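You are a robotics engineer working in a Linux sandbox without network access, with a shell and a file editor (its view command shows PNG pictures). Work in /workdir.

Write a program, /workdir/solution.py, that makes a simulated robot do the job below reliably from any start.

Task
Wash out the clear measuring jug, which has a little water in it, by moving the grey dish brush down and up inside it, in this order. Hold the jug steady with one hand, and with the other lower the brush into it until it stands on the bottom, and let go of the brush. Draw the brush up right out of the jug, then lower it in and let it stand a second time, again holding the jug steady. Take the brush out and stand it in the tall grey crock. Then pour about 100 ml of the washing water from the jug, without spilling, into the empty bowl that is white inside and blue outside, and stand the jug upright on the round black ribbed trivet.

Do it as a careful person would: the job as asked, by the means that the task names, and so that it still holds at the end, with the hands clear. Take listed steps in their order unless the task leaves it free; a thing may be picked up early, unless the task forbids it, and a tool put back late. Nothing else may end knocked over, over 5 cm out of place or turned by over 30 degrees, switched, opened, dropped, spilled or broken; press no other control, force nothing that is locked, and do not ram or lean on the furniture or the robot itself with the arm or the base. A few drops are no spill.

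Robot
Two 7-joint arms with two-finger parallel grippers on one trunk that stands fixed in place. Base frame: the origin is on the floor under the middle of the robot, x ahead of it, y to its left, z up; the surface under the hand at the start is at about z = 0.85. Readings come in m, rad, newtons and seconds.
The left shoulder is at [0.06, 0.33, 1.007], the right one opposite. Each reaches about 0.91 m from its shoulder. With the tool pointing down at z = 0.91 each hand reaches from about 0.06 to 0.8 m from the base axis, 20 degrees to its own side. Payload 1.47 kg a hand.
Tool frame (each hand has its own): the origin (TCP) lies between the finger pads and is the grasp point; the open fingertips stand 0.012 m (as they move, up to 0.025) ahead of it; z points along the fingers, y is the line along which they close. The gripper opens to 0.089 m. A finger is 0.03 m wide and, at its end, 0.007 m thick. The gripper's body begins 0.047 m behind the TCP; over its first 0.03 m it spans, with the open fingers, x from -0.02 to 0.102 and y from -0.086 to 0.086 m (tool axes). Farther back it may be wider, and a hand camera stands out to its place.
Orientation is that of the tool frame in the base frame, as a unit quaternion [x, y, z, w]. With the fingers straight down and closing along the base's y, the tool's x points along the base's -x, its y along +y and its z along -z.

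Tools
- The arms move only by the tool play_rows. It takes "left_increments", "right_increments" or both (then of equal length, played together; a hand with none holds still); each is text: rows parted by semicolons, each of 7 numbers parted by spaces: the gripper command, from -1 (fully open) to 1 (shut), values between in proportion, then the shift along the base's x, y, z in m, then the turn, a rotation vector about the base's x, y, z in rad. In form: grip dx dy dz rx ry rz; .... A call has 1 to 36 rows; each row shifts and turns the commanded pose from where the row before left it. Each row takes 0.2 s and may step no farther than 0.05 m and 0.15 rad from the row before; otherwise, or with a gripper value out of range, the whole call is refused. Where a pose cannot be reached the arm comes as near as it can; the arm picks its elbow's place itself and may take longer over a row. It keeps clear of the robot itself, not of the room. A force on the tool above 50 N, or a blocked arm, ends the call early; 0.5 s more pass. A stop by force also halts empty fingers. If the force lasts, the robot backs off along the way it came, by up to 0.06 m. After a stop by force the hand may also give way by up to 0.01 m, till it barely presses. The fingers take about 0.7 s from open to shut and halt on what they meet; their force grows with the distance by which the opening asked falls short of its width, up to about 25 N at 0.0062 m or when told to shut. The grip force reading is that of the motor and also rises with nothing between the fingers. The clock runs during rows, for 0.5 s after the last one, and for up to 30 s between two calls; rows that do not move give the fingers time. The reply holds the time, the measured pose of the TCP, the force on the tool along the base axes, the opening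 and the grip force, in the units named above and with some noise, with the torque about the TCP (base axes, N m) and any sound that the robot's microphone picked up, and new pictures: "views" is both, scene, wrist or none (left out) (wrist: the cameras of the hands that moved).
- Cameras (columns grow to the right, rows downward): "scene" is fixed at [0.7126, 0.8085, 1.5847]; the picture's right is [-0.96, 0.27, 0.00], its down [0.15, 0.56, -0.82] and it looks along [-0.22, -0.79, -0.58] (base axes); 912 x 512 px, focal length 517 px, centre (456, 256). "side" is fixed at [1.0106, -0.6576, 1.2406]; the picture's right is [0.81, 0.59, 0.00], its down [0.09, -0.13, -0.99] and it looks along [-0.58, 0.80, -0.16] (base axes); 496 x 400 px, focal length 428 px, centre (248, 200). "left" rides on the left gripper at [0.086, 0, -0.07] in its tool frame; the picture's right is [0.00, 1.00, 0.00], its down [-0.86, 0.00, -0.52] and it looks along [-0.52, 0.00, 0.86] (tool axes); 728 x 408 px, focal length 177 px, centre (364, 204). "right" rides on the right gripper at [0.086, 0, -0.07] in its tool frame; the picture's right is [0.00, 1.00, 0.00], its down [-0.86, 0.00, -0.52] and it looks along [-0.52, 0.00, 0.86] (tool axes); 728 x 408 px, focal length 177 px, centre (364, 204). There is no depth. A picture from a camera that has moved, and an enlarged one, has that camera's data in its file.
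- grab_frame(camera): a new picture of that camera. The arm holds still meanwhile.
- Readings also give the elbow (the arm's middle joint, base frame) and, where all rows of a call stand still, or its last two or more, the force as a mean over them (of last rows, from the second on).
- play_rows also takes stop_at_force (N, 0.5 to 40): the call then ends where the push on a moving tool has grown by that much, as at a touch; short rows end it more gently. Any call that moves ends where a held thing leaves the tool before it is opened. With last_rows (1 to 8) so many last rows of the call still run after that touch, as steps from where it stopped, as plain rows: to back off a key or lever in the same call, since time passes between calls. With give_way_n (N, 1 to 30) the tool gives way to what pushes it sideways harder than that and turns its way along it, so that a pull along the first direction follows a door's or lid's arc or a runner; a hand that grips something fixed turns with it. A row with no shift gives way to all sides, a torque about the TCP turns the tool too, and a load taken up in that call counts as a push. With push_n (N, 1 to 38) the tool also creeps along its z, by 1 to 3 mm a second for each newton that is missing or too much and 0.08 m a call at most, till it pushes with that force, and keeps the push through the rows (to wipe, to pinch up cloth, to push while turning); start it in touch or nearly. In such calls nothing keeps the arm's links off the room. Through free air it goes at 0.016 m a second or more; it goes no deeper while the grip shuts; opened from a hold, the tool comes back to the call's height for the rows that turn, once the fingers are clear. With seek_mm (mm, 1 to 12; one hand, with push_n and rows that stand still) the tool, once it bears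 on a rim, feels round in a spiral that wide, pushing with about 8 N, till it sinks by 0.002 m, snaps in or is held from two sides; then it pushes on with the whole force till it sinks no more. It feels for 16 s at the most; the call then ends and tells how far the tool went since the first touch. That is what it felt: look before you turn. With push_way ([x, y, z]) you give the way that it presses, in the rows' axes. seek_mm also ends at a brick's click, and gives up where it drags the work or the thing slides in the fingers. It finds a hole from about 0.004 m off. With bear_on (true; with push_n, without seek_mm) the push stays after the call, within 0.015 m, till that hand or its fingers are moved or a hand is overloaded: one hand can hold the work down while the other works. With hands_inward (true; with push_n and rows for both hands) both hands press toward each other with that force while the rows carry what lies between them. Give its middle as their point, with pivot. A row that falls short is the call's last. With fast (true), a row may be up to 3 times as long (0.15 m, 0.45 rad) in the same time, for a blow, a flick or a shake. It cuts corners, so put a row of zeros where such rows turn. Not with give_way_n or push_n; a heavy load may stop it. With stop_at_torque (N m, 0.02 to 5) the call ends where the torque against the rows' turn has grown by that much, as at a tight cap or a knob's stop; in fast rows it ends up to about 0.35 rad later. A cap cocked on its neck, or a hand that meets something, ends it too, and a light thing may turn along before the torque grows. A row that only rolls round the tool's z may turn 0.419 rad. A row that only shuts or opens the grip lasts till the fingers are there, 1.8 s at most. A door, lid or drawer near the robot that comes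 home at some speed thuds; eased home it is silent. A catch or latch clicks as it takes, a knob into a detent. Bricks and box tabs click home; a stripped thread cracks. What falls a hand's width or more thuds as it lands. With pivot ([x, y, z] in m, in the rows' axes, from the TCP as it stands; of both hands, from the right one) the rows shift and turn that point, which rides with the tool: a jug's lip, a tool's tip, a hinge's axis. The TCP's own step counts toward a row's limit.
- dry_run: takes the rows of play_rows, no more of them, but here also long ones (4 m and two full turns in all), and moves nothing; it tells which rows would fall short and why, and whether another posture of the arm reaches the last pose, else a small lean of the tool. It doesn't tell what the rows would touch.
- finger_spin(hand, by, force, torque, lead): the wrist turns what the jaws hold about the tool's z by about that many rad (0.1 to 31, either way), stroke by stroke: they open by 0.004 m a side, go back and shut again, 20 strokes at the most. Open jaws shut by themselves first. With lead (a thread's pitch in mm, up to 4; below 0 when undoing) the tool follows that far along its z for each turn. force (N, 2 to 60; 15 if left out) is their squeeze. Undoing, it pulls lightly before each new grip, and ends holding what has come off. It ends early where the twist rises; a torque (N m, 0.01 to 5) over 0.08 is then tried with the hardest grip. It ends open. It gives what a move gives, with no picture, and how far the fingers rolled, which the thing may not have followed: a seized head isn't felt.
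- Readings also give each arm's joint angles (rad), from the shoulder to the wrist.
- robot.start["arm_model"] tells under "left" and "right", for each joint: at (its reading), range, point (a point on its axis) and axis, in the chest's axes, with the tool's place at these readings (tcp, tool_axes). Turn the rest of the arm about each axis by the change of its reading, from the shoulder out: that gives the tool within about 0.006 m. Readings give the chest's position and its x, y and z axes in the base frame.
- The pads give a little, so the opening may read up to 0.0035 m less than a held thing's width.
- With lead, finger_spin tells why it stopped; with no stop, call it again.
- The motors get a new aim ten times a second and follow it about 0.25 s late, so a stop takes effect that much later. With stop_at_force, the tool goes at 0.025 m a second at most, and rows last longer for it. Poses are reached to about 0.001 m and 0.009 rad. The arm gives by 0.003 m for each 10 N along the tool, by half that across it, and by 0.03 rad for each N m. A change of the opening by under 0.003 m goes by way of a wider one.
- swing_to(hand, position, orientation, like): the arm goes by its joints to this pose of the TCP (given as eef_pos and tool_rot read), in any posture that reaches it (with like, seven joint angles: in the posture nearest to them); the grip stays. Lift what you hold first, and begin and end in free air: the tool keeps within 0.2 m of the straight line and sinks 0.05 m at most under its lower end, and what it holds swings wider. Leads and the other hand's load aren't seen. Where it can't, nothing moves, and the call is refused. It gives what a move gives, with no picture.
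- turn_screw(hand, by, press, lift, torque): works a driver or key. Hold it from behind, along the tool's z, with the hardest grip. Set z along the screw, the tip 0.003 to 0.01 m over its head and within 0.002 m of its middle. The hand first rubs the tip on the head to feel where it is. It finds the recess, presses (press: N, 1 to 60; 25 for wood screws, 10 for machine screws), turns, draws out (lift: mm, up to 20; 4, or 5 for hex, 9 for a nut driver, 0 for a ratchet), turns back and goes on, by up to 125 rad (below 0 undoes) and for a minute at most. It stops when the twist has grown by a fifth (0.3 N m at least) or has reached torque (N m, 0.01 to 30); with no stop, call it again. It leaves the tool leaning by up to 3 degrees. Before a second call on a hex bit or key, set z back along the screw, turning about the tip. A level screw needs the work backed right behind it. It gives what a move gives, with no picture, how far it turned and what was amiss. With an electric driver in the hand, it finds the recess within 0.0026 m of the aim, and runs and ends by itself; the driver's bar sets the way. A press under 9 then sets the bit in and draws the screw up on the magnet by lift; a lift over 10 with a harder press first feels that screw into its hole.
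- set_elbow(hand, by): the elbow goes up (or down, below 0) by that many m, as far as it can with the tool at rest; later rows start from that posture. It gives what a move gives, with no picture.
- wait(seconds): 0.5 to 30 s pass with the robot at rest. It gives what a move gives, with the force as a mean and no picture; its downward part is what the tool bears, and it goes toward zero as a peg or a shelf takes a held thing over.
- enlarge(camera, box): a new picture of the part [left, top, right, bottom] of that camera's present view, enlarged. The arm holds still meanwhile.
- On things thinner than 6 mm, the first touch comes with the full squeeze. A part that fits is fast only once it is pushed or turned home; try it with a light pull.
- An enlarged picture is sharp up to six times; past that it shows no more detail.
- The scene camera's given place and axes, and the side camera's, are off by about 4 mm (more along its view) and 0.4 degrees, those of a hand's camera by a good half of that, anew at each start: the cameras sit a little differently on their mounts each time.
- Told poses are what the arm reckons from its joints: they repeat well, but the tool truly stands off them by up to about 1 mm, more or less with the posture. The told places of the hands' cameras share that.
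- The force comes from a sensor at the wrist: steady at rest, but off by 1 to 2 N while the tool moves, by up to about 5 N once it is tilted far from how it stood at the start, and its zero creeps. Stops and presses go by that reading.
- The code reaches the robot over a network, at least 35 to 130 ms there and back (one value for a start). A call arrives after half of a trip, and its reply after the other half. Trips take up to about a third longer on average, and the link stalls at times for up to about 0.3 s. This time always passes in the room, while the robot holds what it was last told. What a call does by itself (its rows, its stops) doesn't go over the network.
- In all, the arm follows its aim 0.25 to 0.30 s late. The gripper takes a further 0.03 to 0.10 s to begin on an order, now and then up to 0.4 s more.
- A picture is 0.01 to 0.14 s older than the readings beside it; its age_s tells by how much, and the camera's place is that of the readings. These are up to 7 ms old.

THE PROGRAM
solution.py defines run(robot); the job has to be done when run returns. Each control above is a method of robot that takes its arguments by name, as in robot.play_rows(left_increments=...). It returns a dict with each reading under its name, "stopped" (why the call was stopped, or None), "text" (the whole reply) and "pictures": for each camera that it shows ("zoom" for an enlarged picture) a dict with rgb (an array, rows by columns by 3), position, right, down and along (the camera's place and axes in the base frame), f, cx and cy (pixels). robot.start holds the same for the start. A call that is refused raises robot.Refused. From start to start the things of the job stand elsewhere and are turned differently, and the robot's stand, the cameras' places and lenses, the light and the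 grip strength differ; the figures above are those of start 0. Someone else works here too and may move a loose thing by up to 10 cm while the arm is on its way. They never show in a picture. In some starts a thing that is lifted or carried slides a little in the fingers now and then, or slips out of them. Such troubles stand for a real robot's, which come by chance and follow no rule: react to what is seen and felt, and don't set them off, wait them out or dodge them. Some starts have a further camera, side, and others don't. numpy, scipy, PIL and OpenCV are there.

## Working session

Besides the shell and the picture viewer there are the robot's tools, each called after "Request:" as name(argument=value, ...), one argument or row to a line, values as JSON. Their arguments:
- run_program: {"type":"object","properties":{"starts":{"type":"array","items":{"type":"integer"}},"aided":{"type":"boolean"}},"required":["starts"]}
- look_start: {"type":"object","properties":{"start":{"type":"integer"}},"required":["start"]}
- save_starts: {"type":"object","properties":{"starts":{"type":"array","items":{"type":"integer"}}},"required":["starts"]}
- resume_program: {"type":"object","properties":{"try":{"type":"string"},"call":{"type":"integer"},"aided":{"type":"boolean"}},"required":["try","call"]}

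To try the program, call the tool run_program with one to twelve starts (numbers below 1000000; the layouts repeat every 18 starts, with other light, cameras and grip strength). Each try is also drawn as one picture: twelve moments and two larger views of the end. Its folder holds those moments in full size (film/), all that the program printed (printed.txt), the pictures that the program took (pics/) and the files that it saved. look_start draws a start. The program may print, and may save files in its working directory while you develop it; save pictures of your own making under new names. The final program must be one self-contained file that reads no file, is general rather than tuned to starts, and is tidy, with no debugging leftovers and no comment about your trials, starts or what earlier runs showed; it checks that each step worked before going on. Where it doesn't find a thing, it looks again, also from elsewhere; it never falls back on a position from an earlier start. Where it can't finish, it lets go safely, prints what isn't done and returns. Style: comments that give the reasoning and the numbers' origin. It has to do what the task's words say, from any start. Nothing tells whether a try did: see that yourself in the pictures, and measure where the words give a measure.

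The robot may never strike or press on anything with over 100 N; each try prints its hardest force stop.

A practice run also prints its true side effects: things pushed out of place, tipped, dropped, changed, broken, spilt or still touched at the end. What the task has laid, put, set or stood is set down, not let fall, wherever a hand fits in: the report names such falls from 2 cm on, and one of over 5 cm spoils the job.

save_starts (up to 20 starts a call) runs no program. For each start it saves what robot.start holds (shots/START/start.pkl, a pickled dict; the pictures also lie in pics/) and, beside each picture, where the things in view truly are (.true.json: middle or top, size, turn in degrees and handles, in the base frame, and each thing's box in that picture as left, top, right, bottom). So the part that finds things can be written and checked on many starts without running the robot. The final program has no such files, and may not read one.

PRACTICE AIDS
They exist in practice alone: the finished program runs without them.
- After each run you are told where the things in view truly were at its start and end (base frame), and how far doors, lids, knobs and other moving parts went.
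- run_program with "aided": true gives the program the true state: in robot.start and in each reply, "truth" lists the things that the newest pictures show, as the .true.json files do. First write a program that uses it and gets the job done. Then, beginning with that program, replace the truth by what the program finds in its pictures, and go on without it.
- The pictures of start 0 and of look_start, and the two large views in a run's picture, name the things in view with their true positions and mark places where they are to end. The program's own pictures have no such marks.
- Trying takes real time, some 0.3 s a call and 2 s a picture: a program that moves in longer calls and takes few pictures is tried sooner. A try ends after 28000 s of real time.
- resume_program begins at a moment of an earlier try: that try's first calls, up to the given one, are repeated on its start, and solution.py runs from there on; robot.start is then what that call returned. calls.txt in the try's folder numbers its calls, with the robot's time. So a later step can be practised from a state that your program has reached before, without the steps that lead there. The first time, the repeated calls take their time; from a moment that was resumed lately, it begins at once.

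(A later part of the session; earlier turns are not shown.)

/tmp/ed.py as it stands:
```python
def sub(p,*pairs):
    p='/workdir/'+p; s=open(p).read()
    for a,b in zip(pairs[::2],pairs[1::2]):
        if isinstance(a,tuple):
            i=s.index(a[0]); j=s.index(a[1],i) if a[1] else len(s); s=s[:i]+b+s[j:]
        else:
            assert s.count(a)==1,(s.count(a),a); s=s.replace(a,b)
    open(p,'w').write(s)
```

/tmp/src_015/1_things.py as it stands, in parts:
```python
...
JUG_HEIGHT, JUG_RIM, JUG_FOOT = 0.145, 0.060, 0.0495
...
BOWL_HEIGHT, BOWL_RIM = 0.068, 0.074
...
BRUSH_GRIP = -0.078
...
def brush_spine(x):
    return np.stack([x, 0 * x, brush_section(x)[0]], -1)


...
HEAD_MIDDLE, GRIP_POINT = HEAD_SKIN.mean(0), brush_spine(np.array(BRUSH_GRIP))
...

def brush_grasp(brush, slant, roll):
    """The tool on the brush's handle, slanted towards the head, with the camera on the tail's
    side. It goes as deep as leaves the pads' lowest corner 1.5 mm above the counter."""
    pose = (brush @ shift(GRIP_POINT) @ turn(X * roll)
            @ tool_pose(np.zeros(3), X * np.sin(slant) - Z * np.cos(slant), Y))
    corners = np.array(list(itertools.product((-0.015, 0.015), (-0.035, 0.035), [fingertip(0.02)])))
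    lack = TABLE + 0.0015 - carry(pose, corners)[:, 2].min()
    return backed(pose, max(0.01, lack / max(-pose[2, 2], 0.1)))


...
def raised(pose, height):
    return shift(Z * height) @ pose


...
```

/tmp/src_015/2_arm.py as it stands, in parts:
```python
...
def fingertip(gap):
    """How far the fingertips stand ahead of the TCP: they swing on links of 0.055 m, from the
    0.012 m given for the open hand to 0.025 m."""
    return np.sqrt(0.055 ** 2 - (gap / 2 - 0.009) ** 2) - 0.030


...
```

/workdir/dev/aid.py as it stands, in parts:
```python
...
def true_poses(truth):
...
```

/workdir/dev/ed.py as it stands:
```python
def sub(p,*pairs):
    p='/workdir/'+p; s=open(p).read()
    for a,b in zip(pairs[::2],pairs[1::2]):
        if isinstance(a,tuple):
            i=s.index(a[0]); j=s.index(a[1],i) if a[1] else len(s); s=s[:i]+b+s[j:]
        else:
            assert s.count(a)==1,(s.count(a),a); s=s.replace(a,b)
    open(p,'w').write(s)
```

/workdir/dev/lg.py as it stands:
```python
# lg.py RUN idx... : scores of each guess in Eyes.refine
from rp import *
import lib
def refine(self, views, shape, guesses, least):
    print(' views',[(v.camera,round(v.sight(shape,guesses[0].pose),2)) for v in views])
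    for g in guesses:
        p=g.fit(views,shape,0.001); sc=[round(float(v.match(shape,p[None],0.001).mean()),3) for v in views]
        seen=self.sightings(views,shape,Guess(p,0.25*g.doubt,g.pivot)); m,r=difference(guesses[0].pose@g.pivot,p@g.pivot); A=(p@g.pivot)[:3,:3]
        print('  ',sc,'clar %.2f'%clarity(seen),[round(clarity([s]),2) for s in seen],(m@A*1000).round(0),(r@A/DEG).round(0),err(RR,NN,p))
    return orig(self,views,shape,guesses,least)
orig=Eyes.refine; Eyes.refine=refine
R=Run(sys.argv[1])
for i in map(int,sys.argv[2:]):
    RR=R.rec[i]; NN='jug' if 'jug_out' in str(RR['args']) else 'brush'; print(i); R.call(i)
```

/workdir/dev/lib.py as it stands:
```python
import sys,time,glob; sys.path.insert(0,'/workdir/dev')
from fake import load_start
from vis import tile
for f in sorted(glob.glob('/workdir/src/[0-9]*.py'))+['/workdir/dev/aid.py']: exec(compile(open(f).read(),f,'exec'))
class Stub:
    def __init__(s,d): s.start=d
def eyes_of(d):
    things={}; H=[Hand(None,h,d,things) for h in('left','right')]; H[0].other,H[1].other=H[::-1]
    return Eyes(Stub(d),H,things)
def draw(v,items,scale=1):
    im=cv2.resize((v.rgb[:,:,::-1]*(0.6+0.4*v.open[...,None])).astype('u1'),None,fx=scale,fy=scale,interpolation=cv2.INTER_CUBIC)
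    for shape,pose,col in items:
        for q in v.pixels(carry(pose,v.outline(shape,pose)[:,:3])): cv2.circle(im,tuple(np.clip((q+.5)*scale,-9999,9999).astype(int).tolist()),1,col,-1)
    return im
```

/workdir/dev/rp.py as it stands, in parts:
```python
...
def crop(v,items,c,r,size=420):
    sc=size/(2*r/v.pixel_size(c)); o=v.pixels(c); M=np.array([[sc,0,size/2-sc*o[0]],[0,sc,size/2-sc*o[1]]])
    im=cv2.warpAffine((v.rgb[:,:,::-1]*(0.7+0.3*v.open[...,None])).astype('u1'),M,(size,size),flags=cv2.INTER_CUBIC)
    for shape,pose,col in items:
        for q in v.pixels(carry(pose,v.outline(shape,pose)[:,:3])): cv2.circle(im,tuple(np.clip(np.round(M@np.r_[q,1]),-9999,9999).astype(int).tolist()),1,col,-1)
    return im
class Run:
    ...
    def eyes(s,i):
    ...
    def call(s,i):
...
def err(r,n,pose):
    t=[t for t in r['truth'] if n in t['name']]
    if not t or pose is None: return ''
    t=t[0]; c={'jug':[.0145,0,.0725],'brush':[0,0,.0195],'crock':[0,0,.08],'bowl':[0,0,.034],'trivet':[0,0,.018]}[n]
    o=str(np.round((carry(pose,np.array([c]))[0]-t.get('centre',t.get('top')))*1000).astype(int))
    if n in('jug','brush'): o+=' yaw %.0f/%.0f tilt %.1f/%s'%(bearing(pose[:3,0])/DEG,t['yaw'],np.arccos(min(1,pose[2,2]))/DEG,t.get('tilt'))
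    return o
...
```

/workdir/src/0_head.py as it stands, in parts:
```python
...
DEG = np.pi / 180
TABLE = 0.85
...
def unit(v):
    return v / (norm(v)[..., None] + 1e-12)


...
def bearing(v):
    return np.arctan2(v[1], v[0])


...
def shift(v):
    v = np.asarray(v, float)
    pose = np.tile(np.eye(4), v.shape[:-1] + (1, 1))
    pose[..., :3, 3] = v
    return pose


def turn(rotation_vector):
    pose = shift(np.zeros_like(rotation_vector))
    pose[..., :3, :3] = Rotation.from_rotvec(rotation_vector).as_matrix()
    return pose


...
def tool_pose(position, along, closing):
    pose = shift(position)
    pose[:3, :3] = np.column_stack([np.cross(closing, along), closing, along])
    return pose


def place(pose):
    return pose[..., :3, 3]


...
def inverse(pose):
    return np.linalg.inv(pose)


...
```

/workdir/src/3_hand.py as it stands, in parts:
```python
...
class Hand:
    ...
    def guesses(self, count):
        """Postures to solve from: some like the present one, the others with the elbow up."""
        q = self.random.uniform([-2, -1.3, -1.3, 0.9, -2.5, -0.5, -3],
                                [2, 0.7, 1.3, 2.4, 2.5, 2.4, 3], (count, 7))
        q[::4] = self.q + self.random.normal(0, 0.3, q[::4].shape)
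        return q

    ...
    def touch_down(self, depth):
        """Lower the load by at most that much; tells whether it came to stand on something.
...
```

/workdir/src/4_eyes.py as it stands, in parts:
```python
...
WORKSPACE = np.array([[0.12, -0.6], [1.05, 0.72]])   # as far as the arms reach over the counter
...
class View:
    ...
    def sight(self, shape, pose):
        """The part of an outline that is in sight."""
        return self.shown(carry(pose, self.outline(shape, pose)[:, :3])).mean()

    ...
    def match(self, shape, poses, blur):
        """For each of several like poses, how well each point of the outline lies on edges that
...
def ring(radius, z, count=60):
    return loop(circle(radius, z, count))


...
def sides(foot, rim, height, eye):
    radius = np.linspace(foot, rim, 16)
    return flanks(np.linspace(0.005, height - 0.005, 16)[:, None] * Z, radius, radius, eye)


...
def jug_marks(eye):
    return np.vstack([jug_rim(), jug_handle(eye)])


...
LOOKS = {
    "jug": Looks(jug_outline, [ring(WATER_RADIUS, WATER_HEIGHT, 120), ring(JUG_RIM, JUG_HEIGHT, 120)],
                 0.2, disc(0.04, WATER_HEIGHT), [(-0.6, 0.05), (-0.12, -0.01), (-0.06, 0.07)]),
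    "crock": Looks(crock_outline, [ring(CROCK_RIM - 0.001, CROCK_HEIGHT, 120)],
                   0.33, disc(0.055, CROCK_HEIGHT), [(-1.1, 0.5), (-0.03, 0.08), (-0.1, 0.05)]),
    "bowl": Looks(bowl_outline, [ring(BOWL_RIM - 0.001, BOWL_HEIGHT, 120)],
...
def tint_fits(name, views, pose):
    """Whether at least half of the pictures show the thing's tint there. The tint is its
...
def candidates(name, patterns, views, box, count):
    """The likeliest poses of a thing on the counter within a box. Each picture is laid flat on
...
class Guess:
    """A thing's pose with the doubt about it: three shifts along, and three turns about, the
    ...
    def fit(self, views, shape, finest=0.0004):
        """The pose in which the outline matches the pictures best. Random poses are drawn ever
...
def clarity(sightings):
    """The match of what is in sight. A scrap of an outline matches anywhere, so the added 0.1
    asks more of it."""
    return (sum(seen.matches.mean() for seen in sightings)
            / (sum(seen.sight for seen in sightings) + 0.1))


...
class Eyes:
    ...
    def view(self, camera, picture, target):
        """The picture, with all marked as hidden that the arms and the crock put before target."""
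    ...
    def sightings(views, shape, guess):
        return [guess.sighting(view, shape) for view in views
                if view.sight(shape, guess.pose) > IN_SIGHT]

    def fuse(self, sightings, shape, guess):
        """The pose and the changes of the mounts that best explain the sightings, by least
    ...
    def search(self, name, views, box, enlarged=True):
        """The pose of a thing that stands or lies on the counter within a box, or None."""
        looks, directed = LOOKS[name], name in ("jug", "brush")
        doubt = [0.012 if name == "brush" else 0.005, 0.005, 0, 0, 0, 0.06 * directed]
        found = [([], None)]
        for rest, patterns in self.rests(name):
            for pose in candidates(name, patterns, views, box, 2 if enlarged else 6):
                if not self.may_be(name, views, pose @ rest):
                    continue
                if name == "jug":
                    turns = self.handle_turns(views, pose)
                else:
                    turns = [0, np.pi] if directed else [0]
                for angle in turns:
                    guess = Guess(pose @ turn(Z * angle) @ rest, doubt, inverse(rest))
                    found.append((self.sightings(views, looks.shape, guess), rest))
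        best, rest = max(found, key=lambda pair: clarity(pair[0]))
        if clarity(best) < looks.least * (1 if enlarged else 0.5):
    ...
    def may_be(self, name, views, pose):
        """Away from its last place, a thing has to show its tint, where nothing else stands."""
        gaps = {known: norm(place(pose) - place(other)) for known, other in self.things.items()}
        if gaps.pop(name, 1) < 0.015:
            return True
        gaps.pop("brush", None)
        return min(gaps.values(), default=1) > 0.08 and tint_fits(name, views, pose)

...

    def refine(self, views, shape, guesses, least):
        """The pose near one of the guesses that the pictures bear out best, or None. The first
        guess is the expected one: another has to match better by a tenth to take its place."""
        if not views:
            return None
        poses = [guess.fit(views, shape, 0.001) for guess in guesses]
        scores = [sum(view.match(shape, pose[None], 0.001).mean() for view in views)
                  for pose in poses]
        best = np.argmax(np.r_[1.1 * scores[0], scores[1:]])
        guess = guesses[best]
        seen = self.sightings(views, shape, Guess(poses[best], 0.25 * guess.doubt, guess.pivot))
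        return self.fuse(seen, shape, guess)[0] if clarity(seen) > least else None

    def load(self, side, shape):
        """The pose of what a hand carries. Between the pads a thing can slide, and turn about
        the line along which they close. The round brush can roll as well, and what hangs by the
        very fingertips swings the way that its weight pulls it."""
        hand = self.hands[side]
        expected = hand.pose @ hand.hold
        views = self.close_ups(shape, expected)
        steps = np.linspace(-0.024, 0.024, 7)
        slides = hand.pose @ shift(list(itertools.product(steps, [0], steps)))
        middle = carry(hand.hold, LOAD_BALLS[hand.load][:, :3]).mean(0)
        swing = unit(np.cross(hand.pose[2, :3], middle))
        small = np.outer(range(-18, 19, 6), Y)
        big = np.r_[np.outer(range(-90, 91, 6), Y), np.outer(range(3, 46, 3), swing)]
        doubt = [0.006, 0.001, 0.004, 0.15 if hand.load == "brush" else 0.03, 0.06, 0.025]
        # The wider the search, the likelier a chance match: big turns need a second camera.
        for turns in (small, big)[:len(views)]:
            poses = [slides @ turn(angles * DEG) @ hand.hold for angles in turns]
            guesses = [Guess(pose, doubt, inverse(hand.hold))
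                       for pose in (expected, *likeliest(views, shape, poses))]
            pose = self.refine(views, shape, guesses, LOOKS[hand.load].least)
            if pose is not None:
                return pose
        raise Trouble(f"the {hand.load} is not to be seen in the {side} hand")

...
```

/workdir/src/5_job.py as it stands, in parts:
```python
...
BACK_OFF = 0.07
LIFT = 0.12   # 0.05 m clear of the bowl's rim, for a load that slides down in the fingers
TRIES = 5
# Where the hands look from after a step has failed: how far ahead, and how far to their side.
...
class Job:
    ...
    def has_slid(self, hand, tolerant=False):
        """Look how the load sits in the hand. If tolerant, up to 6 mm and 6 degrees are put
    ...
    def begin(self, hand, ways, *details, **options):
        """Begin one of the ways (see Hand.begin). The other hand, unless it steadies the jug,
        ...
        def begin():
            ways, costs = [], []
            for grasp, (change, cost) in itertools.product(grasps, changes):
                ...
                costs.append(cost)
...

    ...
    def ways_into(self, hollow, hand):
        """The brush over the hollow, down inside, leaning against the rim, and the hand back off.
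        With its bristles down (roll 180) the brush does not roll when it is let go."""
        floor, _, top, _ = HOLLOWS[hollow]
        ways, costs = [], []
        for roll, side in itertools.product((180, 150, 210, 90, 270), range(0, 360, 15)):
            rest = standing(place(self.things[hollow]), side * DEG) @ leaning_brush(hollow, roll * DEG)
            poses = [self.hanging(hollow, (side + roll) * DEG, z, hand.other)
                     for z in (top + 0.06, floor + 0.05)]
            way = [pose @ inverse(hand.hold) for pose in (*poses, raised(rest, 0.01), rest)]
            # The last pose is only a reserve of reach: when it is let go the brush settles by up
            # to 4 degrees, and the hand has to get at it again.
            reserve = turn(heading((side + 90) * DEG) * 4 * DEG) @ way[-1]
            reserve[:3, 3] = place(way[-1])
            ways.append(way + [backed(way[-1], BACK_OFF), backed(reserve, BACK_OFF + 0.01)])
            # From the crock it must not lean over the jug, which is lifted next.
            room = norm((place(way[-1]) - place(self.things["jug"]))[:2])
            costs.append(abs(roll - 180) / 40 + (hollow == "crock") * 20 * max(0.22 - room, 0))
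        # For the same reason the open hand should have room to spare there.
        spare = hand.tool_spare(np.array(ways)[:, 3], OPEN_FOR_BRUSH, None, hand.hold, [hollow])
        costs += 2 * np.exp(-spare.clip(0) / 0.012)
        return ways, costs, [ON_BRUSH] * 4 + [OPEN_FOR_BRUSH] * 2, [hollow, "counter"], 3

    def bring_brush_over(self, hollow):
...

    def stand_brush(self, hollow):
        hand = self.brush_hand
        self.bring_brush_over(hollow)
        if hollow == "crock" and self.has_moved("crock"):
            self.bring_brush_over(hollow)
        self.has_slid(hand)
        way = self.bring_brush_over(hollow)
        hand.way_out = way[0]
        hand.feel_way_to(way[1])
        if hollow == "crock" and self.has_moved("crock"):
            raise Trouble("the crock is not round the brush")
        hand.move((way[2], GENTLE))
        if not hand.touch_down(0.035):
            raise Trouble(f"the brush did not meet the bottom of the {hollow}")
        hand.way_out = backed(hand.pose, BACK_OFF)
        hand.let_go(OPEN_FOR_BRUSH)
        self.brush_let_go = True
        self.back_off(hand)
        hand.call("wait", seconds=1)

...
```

```bash
cd /workdir/dev; export OMP_NUM_THREADS=1; cp -r ../src ../dev/src_bak_1850; python3 - <<'E'
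from ed import sub
sub('src/1_things.py',
('def brush_grasp(brush, slant, roll):','    lack = TABLE'),
'''def brush_grasp(brush, slant, roll):
    """The tool on the brush's handle, slanted towards the head, with the camera on the tail's
    side. It goes as deep as leaves the pads' lowest corner 1.5 mm above the counter."""
    handle = unit(np.diff(brush_spine(BRUSH_GRIP + np.array([-0.015, 0.015])), axis=0)[0])
    pose = (brush @ shift(GRIP_POINT) @ turn(handle * roll)
            @ tool_pose(np.zeros(3), X * np.sin(slant) - Z * np.cos(slant), Y))
    corners = np.array([(x, y, fingertip(0.02)) for x in (-0.015, 0.015) for y in (-0.035, 0.035)])
''')
sub('src/4_eyes.py',
('    def refine(self, views','    def load(self'),
'''    def refine(self, views, shape, guesses, least):
        """The pose near one of the guesses that the pictures bear out best, or None. The first
        guess is the expected one: another has to match better by a tenth to take its place."""
        if not views:
            return None
        poses = [guess.fit(views, shape, 0.001) for guess in guesses]
        seen = [self.sightings(views, shape, Guess(pose, 0.25 * guess.doubt, guess.pivot))
                for pose, guess in zip(poses, guesses)]
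        scores = [(clarity(each) > least) * sum(one.matches.mean() for one in each) for each in seen]
        best = np.argmax(np.r_[1.1 * scores[0], scores[1:]])
        return self.fuse(seen[best], shape, guesses[best])[0] if scores[best] > 0 else None

''',
'''        doubt = [0.006, 0.001, 0.004, 0.15 if hand.load == "brush" else 0.03, 0.06, 0.025]
''','''        doubt = {"brush": [0.006, 0.002, 0.004, 0.15, 0.06, 0.04],
                 "jug": [0.006, 0.001, 0.004, 0.03, 0.06, 0.025]}[hand.load]
''')
E
python3 rp.py 027_start104 9 11 12 16;  python3 rp.py 027_start115 9 10 14 18
(python3 rg.py '0[12][1357]' load 0 2 > /tmp/a0.txt 2>&1 &  python3 rg.py '0[12][1357]' load 1 2 > /tmp/a1.txt 2>&1; wait); cat /tmp/a0.txt /tmp/a1.txt
```

```text
9 load brush 0.8s 0.40 x1 1/1  [-1  3  2] yaw 99/95 tilt 95.0/93 | before [0 0 2] yaw 106/95 tilt 93.1/93
11 load brush 0.8s 0.35 x1 1/1  [-3  3  3] yaw 91/63 tilt 95.3/93 | before [-2 -1  2] yaw 90/63 tilt 93.0/93
12 load brush 0.8s 0.42 x0 1/1  [-3  0  2] yaw 80/63 tilt 93.8/93 | before [-3 -2  2] yaw 91/63 tilt 93.0/93
16 load brush 0.7s 0.35 x1 1/1  [-3  4  2] yaw 90/57 tilt 95.8/93 | before [-2 -1  2] yaw 87/57 tilt 93.0/93
TROUBLE the brush is not to be seen in the right hand
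9 load brush 2.7s None None [ 5 -6 -1] yaw 163/150 tilt 93.1/98 | before [ 5 -6 -1] yaw 163/150 tilt 93.1/98
TROUBLE the brush is not to be seen in the right hand
10 load brush 2.8s None None [ 6 -6 -1] yaw 163/151 tilt 93.1/98 | before [ 6 -6 -1] yaw 163/151 tilt 93.1/98
14 load brush 1.6s 0.44 x1 1/2  [ 0 -3  0] yaw 164/167 tilt 97.9/99 | before [ 7 -4  0] yaw 179/167 tilt 93.0/99
18 load brush 2.2s 0.45 x6 2/3  [ 1 -3 -2] yaw 147/136 tilt 94.6/97 | before [ 2 -7  0] yaw 166/136 tilt 93.0/97
021_start70 9 load brush [0 6 3] yaw 37/6 tilt 95.0/93 slide 3 0.40
025_start90 0 load jug [-1  3 -3] yaw 20/20 tilt 6.2/8 slide 22 0.43
025_start90 4 load jug [-1  1 -1] yaw 48/49 tilt 8.3/10 slide 20 0.39
025_start90 8 load jug [0 0 1] yaw 78/79 tilt 1.1/2 slide 6 0.45
025_start90 10 load jug [-1  0  0] yaw 82/83 tilt 1.9/2 slide 7 0.45
027_start110 9 load brush [0 6 3] yaw 87/88 tilt 95.9/93 slide 1 0.40
027_start126 26 load jug [ 1 -1 -1] yaw 79/79 tilt 0.9/3 slide 7 0.40
027_start126 27 load jug [ 7  1 -3] yaw 80/82 tilt 56.8/56 slide 1 0.38
('load', 'brush') 75 mean [2.6 0.7 5.5 2.7 1.6 0.5] max [ 6.7  3.4 31.  16.4  4.2  0.6] low clarity [0.38 0.39 0.39 0.39 0.39 0.4  0.4  0.4  0.41 0.41]
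('load', 'jug') 117 mean [2.  0.7 0.7 2.  2.6 0.4] max [ 7.7  2.6  3.  21.6  3.7  0.5] low clarity [0.23 0.25 0.27 0.28 0.28 0.29 0.29 0.29 0.29 0.29]
015_start68 7 load brush [-5 -4  0] yaw 161/108 tilt 92.1/93 slide 1 0.48
015_start68 13 load brush [-3 -1 -6] yaw 43/41 tilt 93.0/94 slide 7 0.48
021_start94 27 load jug [2 0 2] yaw -178/-178 tilt 2.0/3 slide 6 0.32
TROUBLE the brush is not to be seen in the right hand
027_start115 9 load brush [ 5 -6 -1] yaw 163/150 tilt 93.1/98 slide 0 None
TROUBLE the brush is not to be seen in the right hand
027_start115 10 load brush [ 6 -6 -1] yaw 163/151 tilt 93.1/98 slide 0 None
027_start122 32 load jug [-1 -1  0] yaw 168/168 tilt 8.1/8 slide 9 0.34
027_start125 46 load jug [0 1 0] yaw 123/123 tilt 5.4/6 slide 7 0.34
027_start79 19 load jug [ 0 -1  2] yaw -39/-36 tilt 3.3/4 slide 16 0.45
027_start79 36 load jug [1 0 0] yaw 164/162 tilt 7.4/8 slide 7 0.33
('load', 'brush') 76 mean [2.9 0.9 6.1 2.9 1.5 0.4] max [ 8.5  4.9 53.  17.5  2.4  0.6] low clarity [0.   0.   0.34 0.35 0.35 0.38 0.38 0.38 0.39 0.39]
('load', 'jug') 123 mean [2.  0.7 1.  1.9 2.5 0.4] max [ 6.   3.5  4.  15.9  3.7  0.6] low clarity [0.23 0.24 0.25 0.25 0.27 0.28 0.28 0.28 0.29 0.29]
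```

```bash
cd /workdir/dev; export OMP_NUM_THREADS=1
(python3 rg.py '02[17]' standing_brush,jug_on_trivet 0 2 > /tmp/a0.txt 2>&1 &  python3 rg.py '02[17]' standing_brush,jug_on_trivet 1 2 > /tmp/a1.txt 2>&1; wait); cat /tmp/a0.txt /tmp/a1.txt
```

```text
021_start92 17 standing_brush brush [-43  27  -6] yaw -55/166 tilt 78.1/62 slide 0 0.44
027_start113 15 standing_brush brush [-25 -12  -4] yaw 90/149 tilt 64.6/61 slide 0 0.55
027_start122 35 jug_on_trivet jug [-5  0  5] yaw 150/154 tilt 0.2/0 slide 0 0.35
027_start125 19 standing_brush brush [3 5 4] yaw -133/-135 tilt 60.7/61 slide 0 0.48
('standing_brush', 'brush') 39 mean [4.3 1.  5.8 0.  2.4 0.5] max [ 51.1  16.1 139.    0.    3.    0.7] low clarity [0.37 0.4  0.44 0.46 0.47 0.48 0.48 0.49 0.49 0.5 ]
('jug_on_trivet', 'jug') 11 mean [2.7 0.2 1.5 0.  0.4 0.4] max [7.1 0.4 4.  0.  0.5 0.4] low clarity [0.33 0.33 0.34 0.35 0.35 0.35 0.36 0.37 0.38 0.4 ]
027_start114 18 standing_brush brush [-16  -1  -9] yaw -113/-137 tilt 63.8/64 slide 0 0.56
('standing_brush', 'brush') 38 mean [2.6 0.8 1.3 0.  2.3 0.5] max [18.4  2.5 24.   0.   3.   0.7] low clarity [0.38 0.39 0.45 0.46 0.47 0.47 0.48 0.49 0.49 0.49]
('jug_on_trivet', 'jug') 11 mean [2.3 0.2 0.9 0.  0.4 0.4] max [3.3 0.3 3.  0.  0.5 0.4] low clarity [0.34 0.34 0.35 0.36 0.38 0.38 0.39 0.39 0.4  0.41]
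```

```bash
cd /workdir/dev; export OMP_NUM_THREADS=1; cat > t2.py <<'E'
from rp import *
import lib
R=Run(sys.argv[1]); ims=[]
for i in map(int,sys.argv[2:]):
    e,r,n,pose,out=R.call(i); T=true_poses(r['truth'])['brush']; V=e.V[:3]
    print(i,'true',place(T).round(3),round(bearing(T[:3,0])/DEG),'tint',tint_fits('brush',V,T),'may',e.may_be('brush',V,T),[round(v.sight(brush_outline,T),2) for v in V])
    S=e.sightings(V,brush_outline,Guess(T,[.012,.005,0,0,0,.06])); print('  clar',[round(clarity([s]),2) for s in S])
    for p in candidates('brush',LOOKS['brush'].patterns,V,WORKSPACE.clip(max=.8),12): print('   ',place(p).round(3)[:2],round(bearing(p[:3,0])/DEG),e.may_be('brush',V,p))
    ims+=[crop(v,[],place(T),.2) for v in V]
cv2.imwrite('../view/z.png',np.vstack([np.hstack(ims[k:k+3]) for k in range(0,len(ims),3)]))
E
python3 t2.py 027_start104 0 1
```

```text
TROUBLE the brush is not to be seen
0 true [ 0.439 -0.155  0.85 ] 118 tint True may True [np.float64(1.0), np.float64(1.0), np.float64(1.0)]
  clar [np.float64(0.37), np.float64(0.15), np.float64(0.15)]
    [0.338 0.19 ] -92 False
    [0.335 0.265] 92 False
    [0.335 0.307] 92 False
    [0.335 0.15 ] -92 False
    [0.32  0.227] 88 False
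    [0.338 0.61 ] -92 False
    [0.335 0.107] -92 False
    [0.335 0.35 ] 92 False
    [0.338 0.652] -88 False
    [0.338 0.567] -92 False
    [0.338 0.715] 92 False
    [0.333 0.057] -92 False
TROUBLE the brush is not to be seen
1 true [ 0.439 -0.155  0.85 ] 118 tint True may True [np.float64(1.0), np.float64(1.0), np.float64(1.0)]
  clar [np.float64(0.38), np.float64(0.16), np.float64(0.22)]
    [0.333 0.435] 92 False
    [0.338 0.345] -88 False
    [0.335 0.067] 92 False
    [0.335 0.395] 88 False
    [0.333 0.495] 92 False
    [0.338 0.302] -88 False
    [0.335 0.11 ] -92 False
    [0.338 0.01 ] -88 False
    [0.335 0.167] 92 False
    [0.335 0.21 ] 92 False
    [0.335 0.262] -92 False
    [ 0.318 -0.025] 88 False
```

View /workdir/view/z.png

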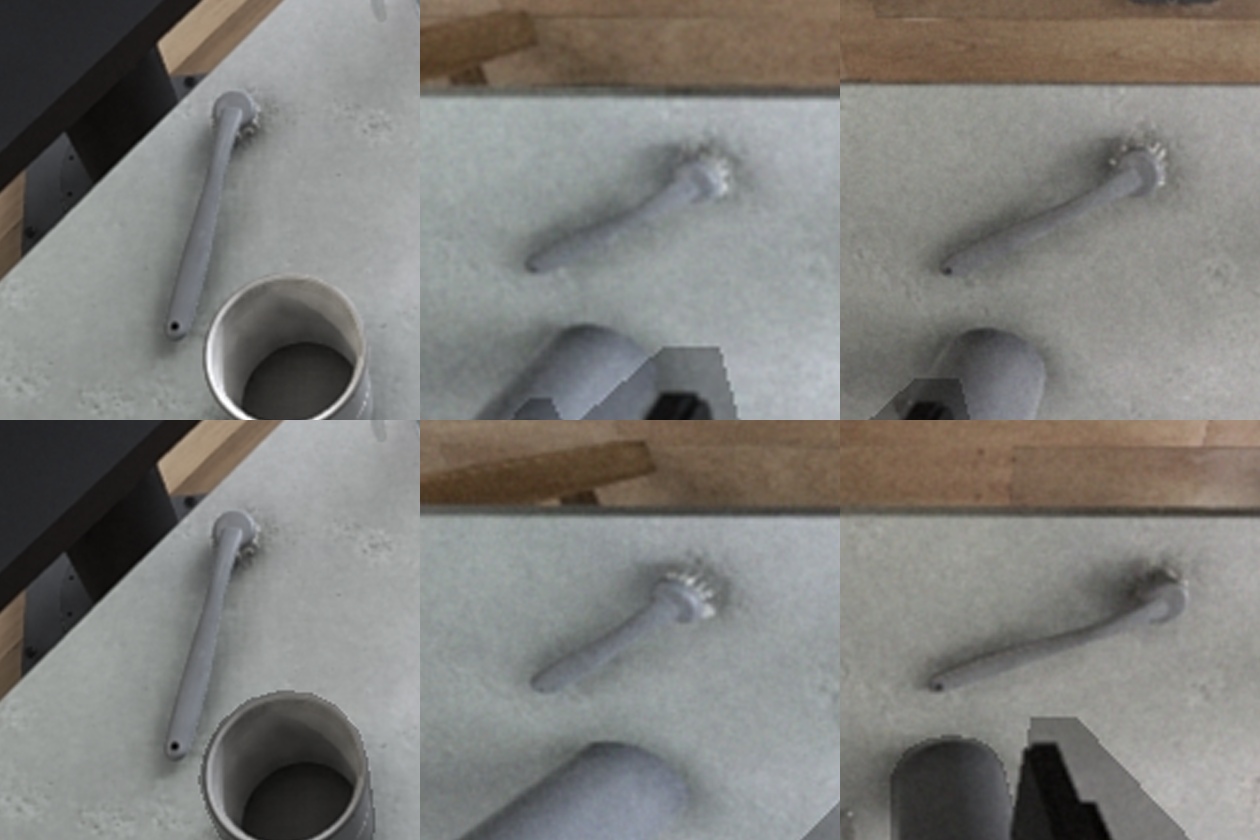

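```bash
cd /workdir/dev; export OMP_NUM_THREADS=1; python3 - <<'E'
from rp import *
for n,i in (('021_start92',17),('027_start113',15),('027_start114',18),('027_start125',19)):
    r=Run(n).rec[i]; print(n,i,r['args'],r['where'][-2:],err(r,'brush',r['out']))
E
python3 - <<'E'
from ed import sub
sub('src/4_eyes.py',
'''            for pose in candidates(name, patterns, views, box, 2 if enlarged else 6):
                if not self.may_be(name, views, pose @ rest):
                    continue
                if name''','''            # One long edge, such as the counter's, makes a candidate every 0.04 m.
            poses = candidates(name, patterns, views, box, int(np.ptp(box, axis=0).max() / 0.03))
            poses = [pose for pose in poses if self.may_be(name, views, pose @ rest)]
            for pose in poses[:2 if enlarged else 4]:
                if name''')
sub('src/5_job.py',
'''        self.has_slid(hand)
        way = self.bring_brush_over(hollow)
''','''        try:
            self.has_slid(hand)
        except Trouble:
            # The other arm may hide it: hold it up where the scene camera sees it.
            spots = list(itertools.product((0, 0.06, -0.06), (0, 0.06 * hand.side), (0.14, 0.07)))
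            ways = [[shift(spot) @ hand.pose] for spot in spots]
            hand.begin(ways, 0.1 * np.arange(len(ways)), [hand.gap], ["side"])
            self.has_slid(hand)
        way = self.bring_brush_over(hollow)
''',
'''            way = [pose @ inverse(hand.hold) for pose in (*poses, raised(rest, 0.01), rest)]
''','''            way = [pose @ inverse(hand.hold) for pose in (*poses, raised(rest, SLIDE), rest)]
''',
'''        if not hand.touch_down(0.035):''','''        if not hand.touch_down(SLIDE + 0.025):''',
'''LIFT = 0.12   # 0.05 m clear of the bowl's rim, for a load that slides down in the fingers
''','''SLIDE = 0.022   # the pads cover 0.025 m of a load, so it cannot slide down further and stay held
LIFT = BOWL_HEIGHT + SLIDE + 0.03
''')
E
cat v2.py; python3 rp.py 027_start104 0 1
```

```text
021_start92 17 ['crock'] ['check_brush', 'find_brush'] [-2  4  1] yaw 166/166 tilt 60.8/62
027_start113 15 ['crock'] ['check_brush', 'find_brush'] [ 0 -2  6] yaw 148/149 tilt 61.9/61
027_start114 18 ['crock'] ['check_brush', 'find_brush'] [ 0 -3 -3] yaw -137/-137 tilt 63.0/64
027_start125 19 ['crock'] ['check_brush', 'find_brush'] [3 5 4] yaw -133/-135 tilt 60.7/61
from lib import *
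S=range(int(sys.argv[1]),int(sys.argv[2])) if sys.argv[1]!='l' else map(int,sys.argv[2:])
for s in S:
    d=load_start(s); T=true_poses(d['truth']); e=eyes_of(d); t=time.time(); line=''
    V=[e.view(c,p,np.r_[WORKSPACE.mean(0),TABLE]) for c,p in e.plain.items()]
    for n in('crock','bowl','trivet','jug','brush'):
        p=e.search(n,V,WORKSPACE,6)
        if p is None: line+=f' {n}: NONE'; continue
        e.things[n]=p
        dp,dr=difference(T[n],p); bad=norm(dp)>.012 or (n in('jug','brush') and norm(dr)>8*DEG)
        line+=f' {n}: {e.last[0]:.2f} x{e.last[1]:.0f} {len(e.last[2])} {norm(dp)*1000:.0f}'+(f' {dr[2]/DEG:.0f}' if n in('jug','brush') else '')+' BAD'*int(bad)
    print(s,line,'%.1f'%(time.time()-t),flush=True)
TROUBLE the brush is not to be seen
0 survey jug 8.0s 0.47 x1 3/6 None [ 2 -2  0] yaw -114/-114 tilt 0.0/0 | before 
1 survey jug 4.2s 0.38 x0 1/3 None [ 2 -2  0] yaw -114/-114 tilt 0.0/0 | before [ 2 -2  0] yaw -114/-114 tilt 0.0/0
```

```bash
cd /workdir/dev; export OMP_NUM_THREADS=1; sed -i "s/'clar %.2f'%clarity(seen),\[round(clarity(\[s\]),2) for s in seen\]/'clar %.2f'%clarity(seen),[round(float(s.matches.mean()),2) for s in seen]/" lg.py; python3 lg.py 021_start92 17; python3 lg.py 027_start113 15; python3 lg.py 027_start114 18; python3 lg.py 027_start104 11 12 16
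```

```text
17
 views [('scene', np.float64(1.0)), ('left', np.float64(0.1)), ('right', np.float64(0.0))]
   [0.588, 0.141, 0.0] clar 0.43 [0.47] [15. -2. -0.] [-5. -3.  2.] [-11   4 -11] yaw 169/166 tilt 60.1/62
   [0.325, 0.109, 0.157] clar 0.25 [0.32, 0.18, 0.18] [ -3.   4. -38.] [110. -13. -15.] [-1 -7 -4] yaw 128/166 tilt 84.7/62
   [0.343, 0.203, 0.152] clar 0.26 [0.3, 0.21, 0.2] [ -9.  19. -27.] [ 67.  -6. -20.] [ 1 -6  2] yaw 123/166 tilt 65.9/62
   [0.334, 0.146, 0.13] clar 0.23 [0.3, 0.18, 0.16] [-10.  -3.  22.] [-67.  20. -17.] [ -6 -15  -3] yaw 113/166 tilt 102.2/62
   [0.237, 0.46, 0.0] clar 0.36 [0.26, 0.48] [-62. -87.  -5.] [-60.  34.  50.] [-50  34   4] yaw -52/166 tilt 80.1/62
15
 views [('scene', np.float64(1.0)), ('left', np.float64(0.06)), ('right', np.float64(0.0))]
   [0.733, 0.036, 0.053] clar 0.63 [0.69] [-4. -1. -5.] [-11.   1.  -4.] [5 0 6] yaw 140/149 tilt 64.9/61
   [0.688, 0.046, 0.124] clar 0.32 [0.61, 0.07, 0.17] [-19.  46. -15.] [ 34.  10. -29.] [-16 -19   4] yaw 77/149 tilt 68.9/61
   [0.277, 0.252, 0.056] clar 0.26 [0.28, 0.26] [ -9. -27.  21.] [-78.  24. -20.] [-21  -1   8] yaw 94/149 tilt 111.4/61
   [0.448, 0.053, 0.0] clar 0.38 [0.42] [10.  1. -1.] [30.  2.  2.] [ 0  6 -6] yaw 156/149 tilt 69.3/61
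   [0.432, 0.093, 0.205] clar 0.30 [0.44, 0.11, 0.24] [-18. -56. -10.] [-132.   32.   -8.] [-31 -15  13] yaw 100/149 tilt 124.0/61
18
 views [('scene', np.float64(1.0)), ('left', np.float64(0.31)), ('right', np.float64(0.0))]
   [0.565, 0.229, 0.0] clar 0.53 [0.58] [ 7.  8. -7.] [-1.  1. -3.] [  1  -7 -11] yaw -142/-137 tilt 63.5/64
   [0.523, 0.311, 0.0] clar 0.54 [0.55, 0.51] [ 18. -24.  -3.] [-16.  -2.  18.] [-15 -14 -18] yaw -99/-137 tilt 58.8/64
   [0.537, 0.218, 0.0] clar 0.52 [0.54, 0.45] [ 17. -24.  -6.] [-22.  -4.  18.] [-15 -13 -17] yaw -101/-137 tilt 57.6/64
   [0.489, 0.326, 0.0] clar 0.56 [0.55, 0.54] [ 16. -21.  -5.] [-15.  -0.  17.] [-11 -10 -19] yaw -99/-137 tilt 61.1/64
   [0.647, 0.215, 0.0] clar 0.55 [0.56, 0.5] [ 15. -27.   1.] [-7. -2. 14.] [-23  -6 -15] yaw -108/-137 tilt 59.9/64
11
 views [('right', np.float64(0.39))]
   [0.198] clar 0.35 [0.2] [ 0. -0.  3.] [ 6.  6. -1.] [-4  8  3] yaw 97/63 tilt 98.8/93
   [0.185] clar 0.34 [0.2] [1. 0. 1.] [ 9.  7. -1.] [-4  9  4] yaw 100/63 tilt 100.3/93
   [0.208] clar 0.22 [0.21] [-11.   2.  16.] [10. 12.  1.] [-17  30  -2] yaw 113/63 tilt 104.5/93
   [0.187] clar 0.23 [0.19] [ 9. -1. -6.] [16. 16. -4.] [-4 12 12] yaw 104/63 tilt 109.6/93
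   [0.166] clar 0.29 [0.19] [-6.  2.  9.] [12.  5. -1.] [-6 15 -2] yaw 97/63 tilt 98.2/93
12
 views [('right', np.float64(0.39))]
   [0.207] clar 0.42 [0.21] [-1. -1.  2.] [ 4.  1. -1.] [-3  2  1] yaw 83/63 tilt 94.4/93
   [0.18] clar 0.22 [0.18] [ 8. -0. -6.] [15. 16. -3.] [-5 12 12] yaw 104/63 tilt 109.7/93
   [0.225] clar 0.25 [0.23] [-9.  2. 13.] [12. 13.  1.] [-17  26  -1] yaw 114/63 tilt 105.3/93
   [0.183] clar 0.22 [0.19] [ 8. -1. -6.] [16. 17. -3.] [-6 12 12] yaw 105/63 tilt 109.9/93
   [0.165] clar 0.32 [0.19] [-5.  2.  8.] [11.  4. -1.] [-7 12 -2] yaw 97/63 tilt 97.2/93
16
 views [('right', np.float64(0.4))]
   [0.199] clar 0.35 [0.21] [-1.  0.  3.] [ 7.  6. -1.] [-5 10  2] yaw 97/57 tilt 99.0/93
   [0.223] clar 0.25 [0.23] [-11.   4.  16.] [16. 11.  0.] [-16  28  -3] yaw 113/57 tilt 103.5/93
   [0.199] clar 0.35 [0.2] [-0.  1.  2.] [ 9.  7. -1.] [-5 10  3] yaw 100/57 tilt 100.0/93
   [0.19] clar 0.24 [0.19] [-19.  -4. -14.] [11. 20. -4.] [ -6  18 -15] yaw 101/57 tilt 113.4/93
   [0.224] clar 0.25 [0.23] [-15.   5.  20.] [16.  9.  1.] [-18  30  -7] yaw 113/57 tilt 101.7/93
```

```bash
cd /workdir/dev; export OMP_NUM_THREADS=1; python3 - <<'E'
from ed import sub
sub('src/4_eyes.py',
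('    def refine(self, views','    def load(self'),
'''    def refine(self, views, shape, guesses, least):
        """The pose near one of the guesses that the pictures bear out best, or None. The first
        guess is the expected one: another has to score a fifth more to take its place."""
        best = None, 0, None
        for guess in guesses if views else ():
            pose = guess.fit(views, shape, 0.001)
            seen = self.sightings(views, shape, Guess(pose, 0.25 * guess.doubt, guess.pivot))
            # Both how much of the outline is matched in all, and how sharply, count.
            score = sum(view.match(shape, pose[None], 0.001).mean() for view in views)
            score *= clarity(seen) * (1.2 if guess is guesses[0] else 1)
            if clarity(seen) > least and score > best[1]:
                best = seen, score, guess
        seen, score, guess = best
        return self.fuse(seen, shape, guess)[0] if score else None

''')
E
(python3 rg.py '02[17]' standing_brush,load 0 2 > /tmp/a0.txt 2>&1 &  python3 rg.py '02[17]' standing_brush,load 1 2 > /tmp/a1.txt 2>&1; wait); cat /tmp/a0.txt /tmp/a1.txt
```

```text
021_start70 9 load brush [0 6 3] yaw 37/6 tilt 95.0/93 slide 3 0.40
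TROUBLE the brush is not to be seen in the right hand
027_start115 9 load brush [ 5 -6 -1] yaw 163/150 tilt 93.1/98 slide 0 None
TROUBLE the brush is not to be seen in the right hand
027_start115 10 load brush [ 6 -6 -1] yaw 163/151 tilt 93.1/98 slide 0 None
027_start122 32 load jug [-1 -1  0] yaw 168/168 tilt 8.1/8 slide 9 0.34
027_start125 19 standing_brush brush [3 5 4] yaw -133/-135 tilt 60.7/61 slide 0 0.48
027_start125 46 load jug [0 1 0] yaw 123/123 tilt 5.4/6 slide 7 0.34
027_start79 19 load jug [ 0 -1  2] yaw -39/-36 tilt 3.3/4 slide 16 0.45
027_start79 26 load jug [-1  6  2] yaw 121/121 tilt 64.4/59 slide 3 0.22
027_start79 36 load jug [1 0 0] yaw 164/162 tilt 7.4/8 slide 7 0.33
('load', 'brush') 42 mean [3.4 1.1 7.9 3.3 1.4 0.4] max [ 8.5  4.9 33.  17.5  2.4  0.6] low clarity [0.   0.   0.35 0.35 0.39 0.39 0.4  0.4  0.41 0.42]
('standing_brush', 'brush') 39 mean [2.6 0.6 0.7 0.  2.1 0.5] max [7.1 2.2 2.  0.  2.8 0.7] low clarity [0.37 0.4  0.43 0.46 0.47 0.48 0.48 0.49 0.49 0.5 ]
('load', 'jug') 67 mean [2.  0.7 0.9 2.1 2.6 0.4] max [ 6.4  5.4  4.  15.9  3.6  0.6] low clarity [0.22 0.23 0.24 0.25 0.28 0.28 0.29 0.29 0.29 0.3 ]
021_start94 27 load jug [2 0 2] yaw -178/-178 tilt 2.0/3 slide 6 0.32
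027_start110 9 load brush [0 6 3] yaw 87/88 tilt 95.9/93 slide 1 0.40
027_start126 26 load jug [ 1 -1 -1] yaw 79/79 tilt 0.9/3 slide 7 0.40
027_start126 27 load jug [ 7  1 -3] yaw 80/82 tilt 56.8/56 slide 1 0.38
('load', 'brush') 34 mean [2.6 0.7 4.5 2.7 1.2 0.5] max [ 6.7  2.9 24.   8.   2.1  0.6] low clarity [0.34 0.38 0.38 0.38 0.39 0.39 0.39 0.4  0.4  0.41]
('standing_brush', 'brush') 38 mean [2.2 0.8 0.7 0.  2.  0.5] max [4.6 2.5 6.  0.  2.6 0.7] low clarity [0.38 0.39 0.45 0.46 0.47 0.47 0.48 0.49 0.49 0.49]
('load', 'jug') 61 mean [2.1 0.7 0.6 1.5 2.4 0.4] max [7.7 2.1 3.  6.6 3.5 0.5] low clarity [0.25 0.27 0.28 0.29 0.29 0.3  0.3  0.3  0.3  0.32]
```

```bash
cd /workdir/dev; export OMP_NUM_THREADS=1; cat > t3.py <<'E'
from rp import *
import lib
def bare(eye): return np.vstack([jug_marks(eye),sides(JUG_FOOT,JUG_RIM,JUG_HEIGHT,eye)])
def foot(eye): return np.vstack([ring(JUG_FOOT,0.002,30),bare(eye)])
for f in sorted(glob.glob('../runs/027_*/rec.pkl'))[int(sys.argv[1])::2]:
    R=Run(f.split('/')[2])
    for i,r in enumerate(R.rec):
        if r['name']=='load' and 'jug' in r['args'][1] and r['things']['jug'][2,2]<.8:
            s='%s %d %s'%(f.split('/')[2],i,r['args'][1][:3]); t=[t for t in r['truth'] if 'jug' in t['name']][0]['tilt']
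            for sh in (jug_outline,drained_jug_outline,bare,foot):
                e,_=R.eyes(i)
                try: p=e.load(r['args'][0],sh); s+=' | %.2f %d/%d %4.1f'%(e.last[0],len(e.last[2]),len(e.V),np.arccos(p[2,2])/DEG-t)
                except Trouble: s+=' | none'
            print(s,flush=True)
E
(python3 t3.py 0 > /tmp/a0.txt 2>&1 &  python3 t3.py 1 > /tmp/a1.txt 2>&1; wait); cat /tmp/a0.txt /tmp/a1.txt
```

```text
027_start104 33 jug | 0.23 2/2  0.3 | 0.31 2/2  0.7 | 0.39 2/2  0.5 | 0.37 2/2  0.7
027_start104 36 dra | 0.21 2/2  0.1 | 0.32 2/2  0.5 | 0.40 2/2  0.8 | 0.38 2/2  1.0
027_start104 39 dra | 0.22 2/2  0.1 | 0.34 2/2  0.3 | 0.38 2/2  0.9 | 0.38 2/2  1.0
027_start113 22 jug | 0.32 2/2  0.1 | 0.36 2/2  0.6 | 0.31 1/1 -0.0 | 0.36 2/2  0.6
027_start113 25 dra | 0.31 2/2 -0.9 | 0.35 2/2  0.0 | 0.30 1/1  1.7 | 0.34 2/2 -0.1
027_start113 28 dra | 0.32 2/2  0.1 | 0.37 2/2  0.1 | 0.35 1/1 -2.4 | 0.37 2/2  0.3
027_start115 27 jug | 0.25 2/2  0.4 | 0.31 2/2  1.6 | 0.38 2/2  0.3 | 0.33 2/2  0.6
027_start115 30 dra | 0.24 2/2  7.3 | 0.30 2/2  1.5 | 0.38 2/2  0.6 | 0.34 2/2  0.7
027_start122 22 jug | 0.28 1/1  1.2 | 0.35 1/1  1.4 | 0.37 1/1  1.0 | 0.38 1/1  1.2
027_start122 25 dra | 0.29 1/1  1.2 | 0.41 2/2  1.7 | 0.38 1/1  1.3 | 0.39 1/1  1.3
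027_start122 28 dra | 0.26 1/1  0.3 | 0.35 2/2  1.7 | 0.36 1/1  0.4 | 0.35 1/1  1.3
027_start125 29 jug | 0.24 3/3  1.0 | 0.30 3/3  0.9 | 0.34 3/3 -0.7 | 0.33 3/3  1.1
027_start125 36 jug | 0.28 2/3  0.4 | 0.30 2/3  1.3 | 0.38 2/3  1.5 | 0.37 2/3  1.4
027_start125 39 jug | 0.30 2/3  0.0 | 0.37 2/3  0.5 | 0.39 2/3  1.4 | 0.38 2/3  1.7
027_start125 42 dra | 0.32 2/3  0.4 | 0.35 3/3  1.1 | 0.39 2/3  1.3 | 0.36 3/3  1.4
027_start79 26 jug | 0.22 2/2  5.4 | 0.29 2/2  1.1 | 0.38 2/2 -0.5 | 0.31 2/2 -0.0
027_start79 29 dra | 0.25 2/2  5.8 | 0.31 2/2  1.8 | 0.39 2/2  0.6 | 0.36 2/2  1.1
027_start79 32 dra | 0.29 2/2 -0.6 | 0.31 2/2  0.5 | 0.39 2/2 -0.2 | 0.35 2/2  0.2
027_start110 24 jug | 0.30 3/3  0.1 | 0.37 3/3  0.7 | 0.42 3/3 -0.1 | 0.42 3/3  0.1
027_start110 27 dra | 0.30 3/3  0.7 | 0.39 3/3  0.9 | 0.42 3/3  0.3 | 0.41 3/3  0.6
027_start110 30 dra | 0.30 3/3  0.7 | 0.39 3/3  0.4 | 0.41 3/3  0.4 | 0.41 3/3  0.5
027_start114 25 jug | 0.25 2/2 -1.4 | 0.31 2/2 -0.6 | 0.38 2/2 -1.1 | 0.33 2/2 -0.6
027_start114 28 dra | 0.24 2/2 -0.8 | 0.30 2/2  0.6 | 0.37 2/2 -0.4 | 0.31 2/2 -0.4
027_start120 31 jug | 0.45 1/3 -0.4 | 0.45 1/3  0.1 | 0.40 2/3 -0.7 | 0.39 2/3  0.0
027_start120 34 dra | 0.45 1/3 -0.5 | 0.46 1/3  0.0 | 0.45 1/3 -1.7 | 0.35 2/3  0.3
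027_start120 37 dra | 0.46 1/3 -0.2 | 0.47 1/3  0.1 | 0.43 1/3 -0.9 | 0.42 1/3  0.2
027_start124 22 jug | 0.30 3/3  0.3 | 0.39 2/3  0.4 | 0.50 2/3 -0.1 | 0.40 3/3  0.1
027_start124 25 dra | 0.35 2/3  0.6 | 0.39 2/3  0.5 | 0.50 2/3 -0.3 | 0.40 3/3 -0.3
027_start126 27 jug | 0.38 1/2  0.8 | 0.45 1/2  1.1 | 0.45 1/2  1.0 | 0.45 1/2  0.7
027_start126 30 dra | 0.37 1/2  1.1 | 0.41 1/2  1.2 | 0.41 1/2  1.1 | 0.41 1/2  1.2
027_start126 33 dra | 0.36 1/2  0.7 | 0.40 1/2  1.7 | 0.40 1/2  1.2 | 0.41 1/2  0.7
027_start90 25 jug | 0.29 1/1 -0.3 | 0.32 1/1  1.1 | 0.32 1/1  0.9 | 0.33 1/1  1.1
027_start90 28 dra | 0.26 1/1 -0.1 | 0.29 1/1  1.1 | 0.30 1/1  1.1 | 0.29 1/1  0.4
027_start90 31 dra | 0.31 1/1  0.8 | 0.34 1/1  1.1 | 0.28 1/1  1.0 | 0.33 1/1  0.7
```

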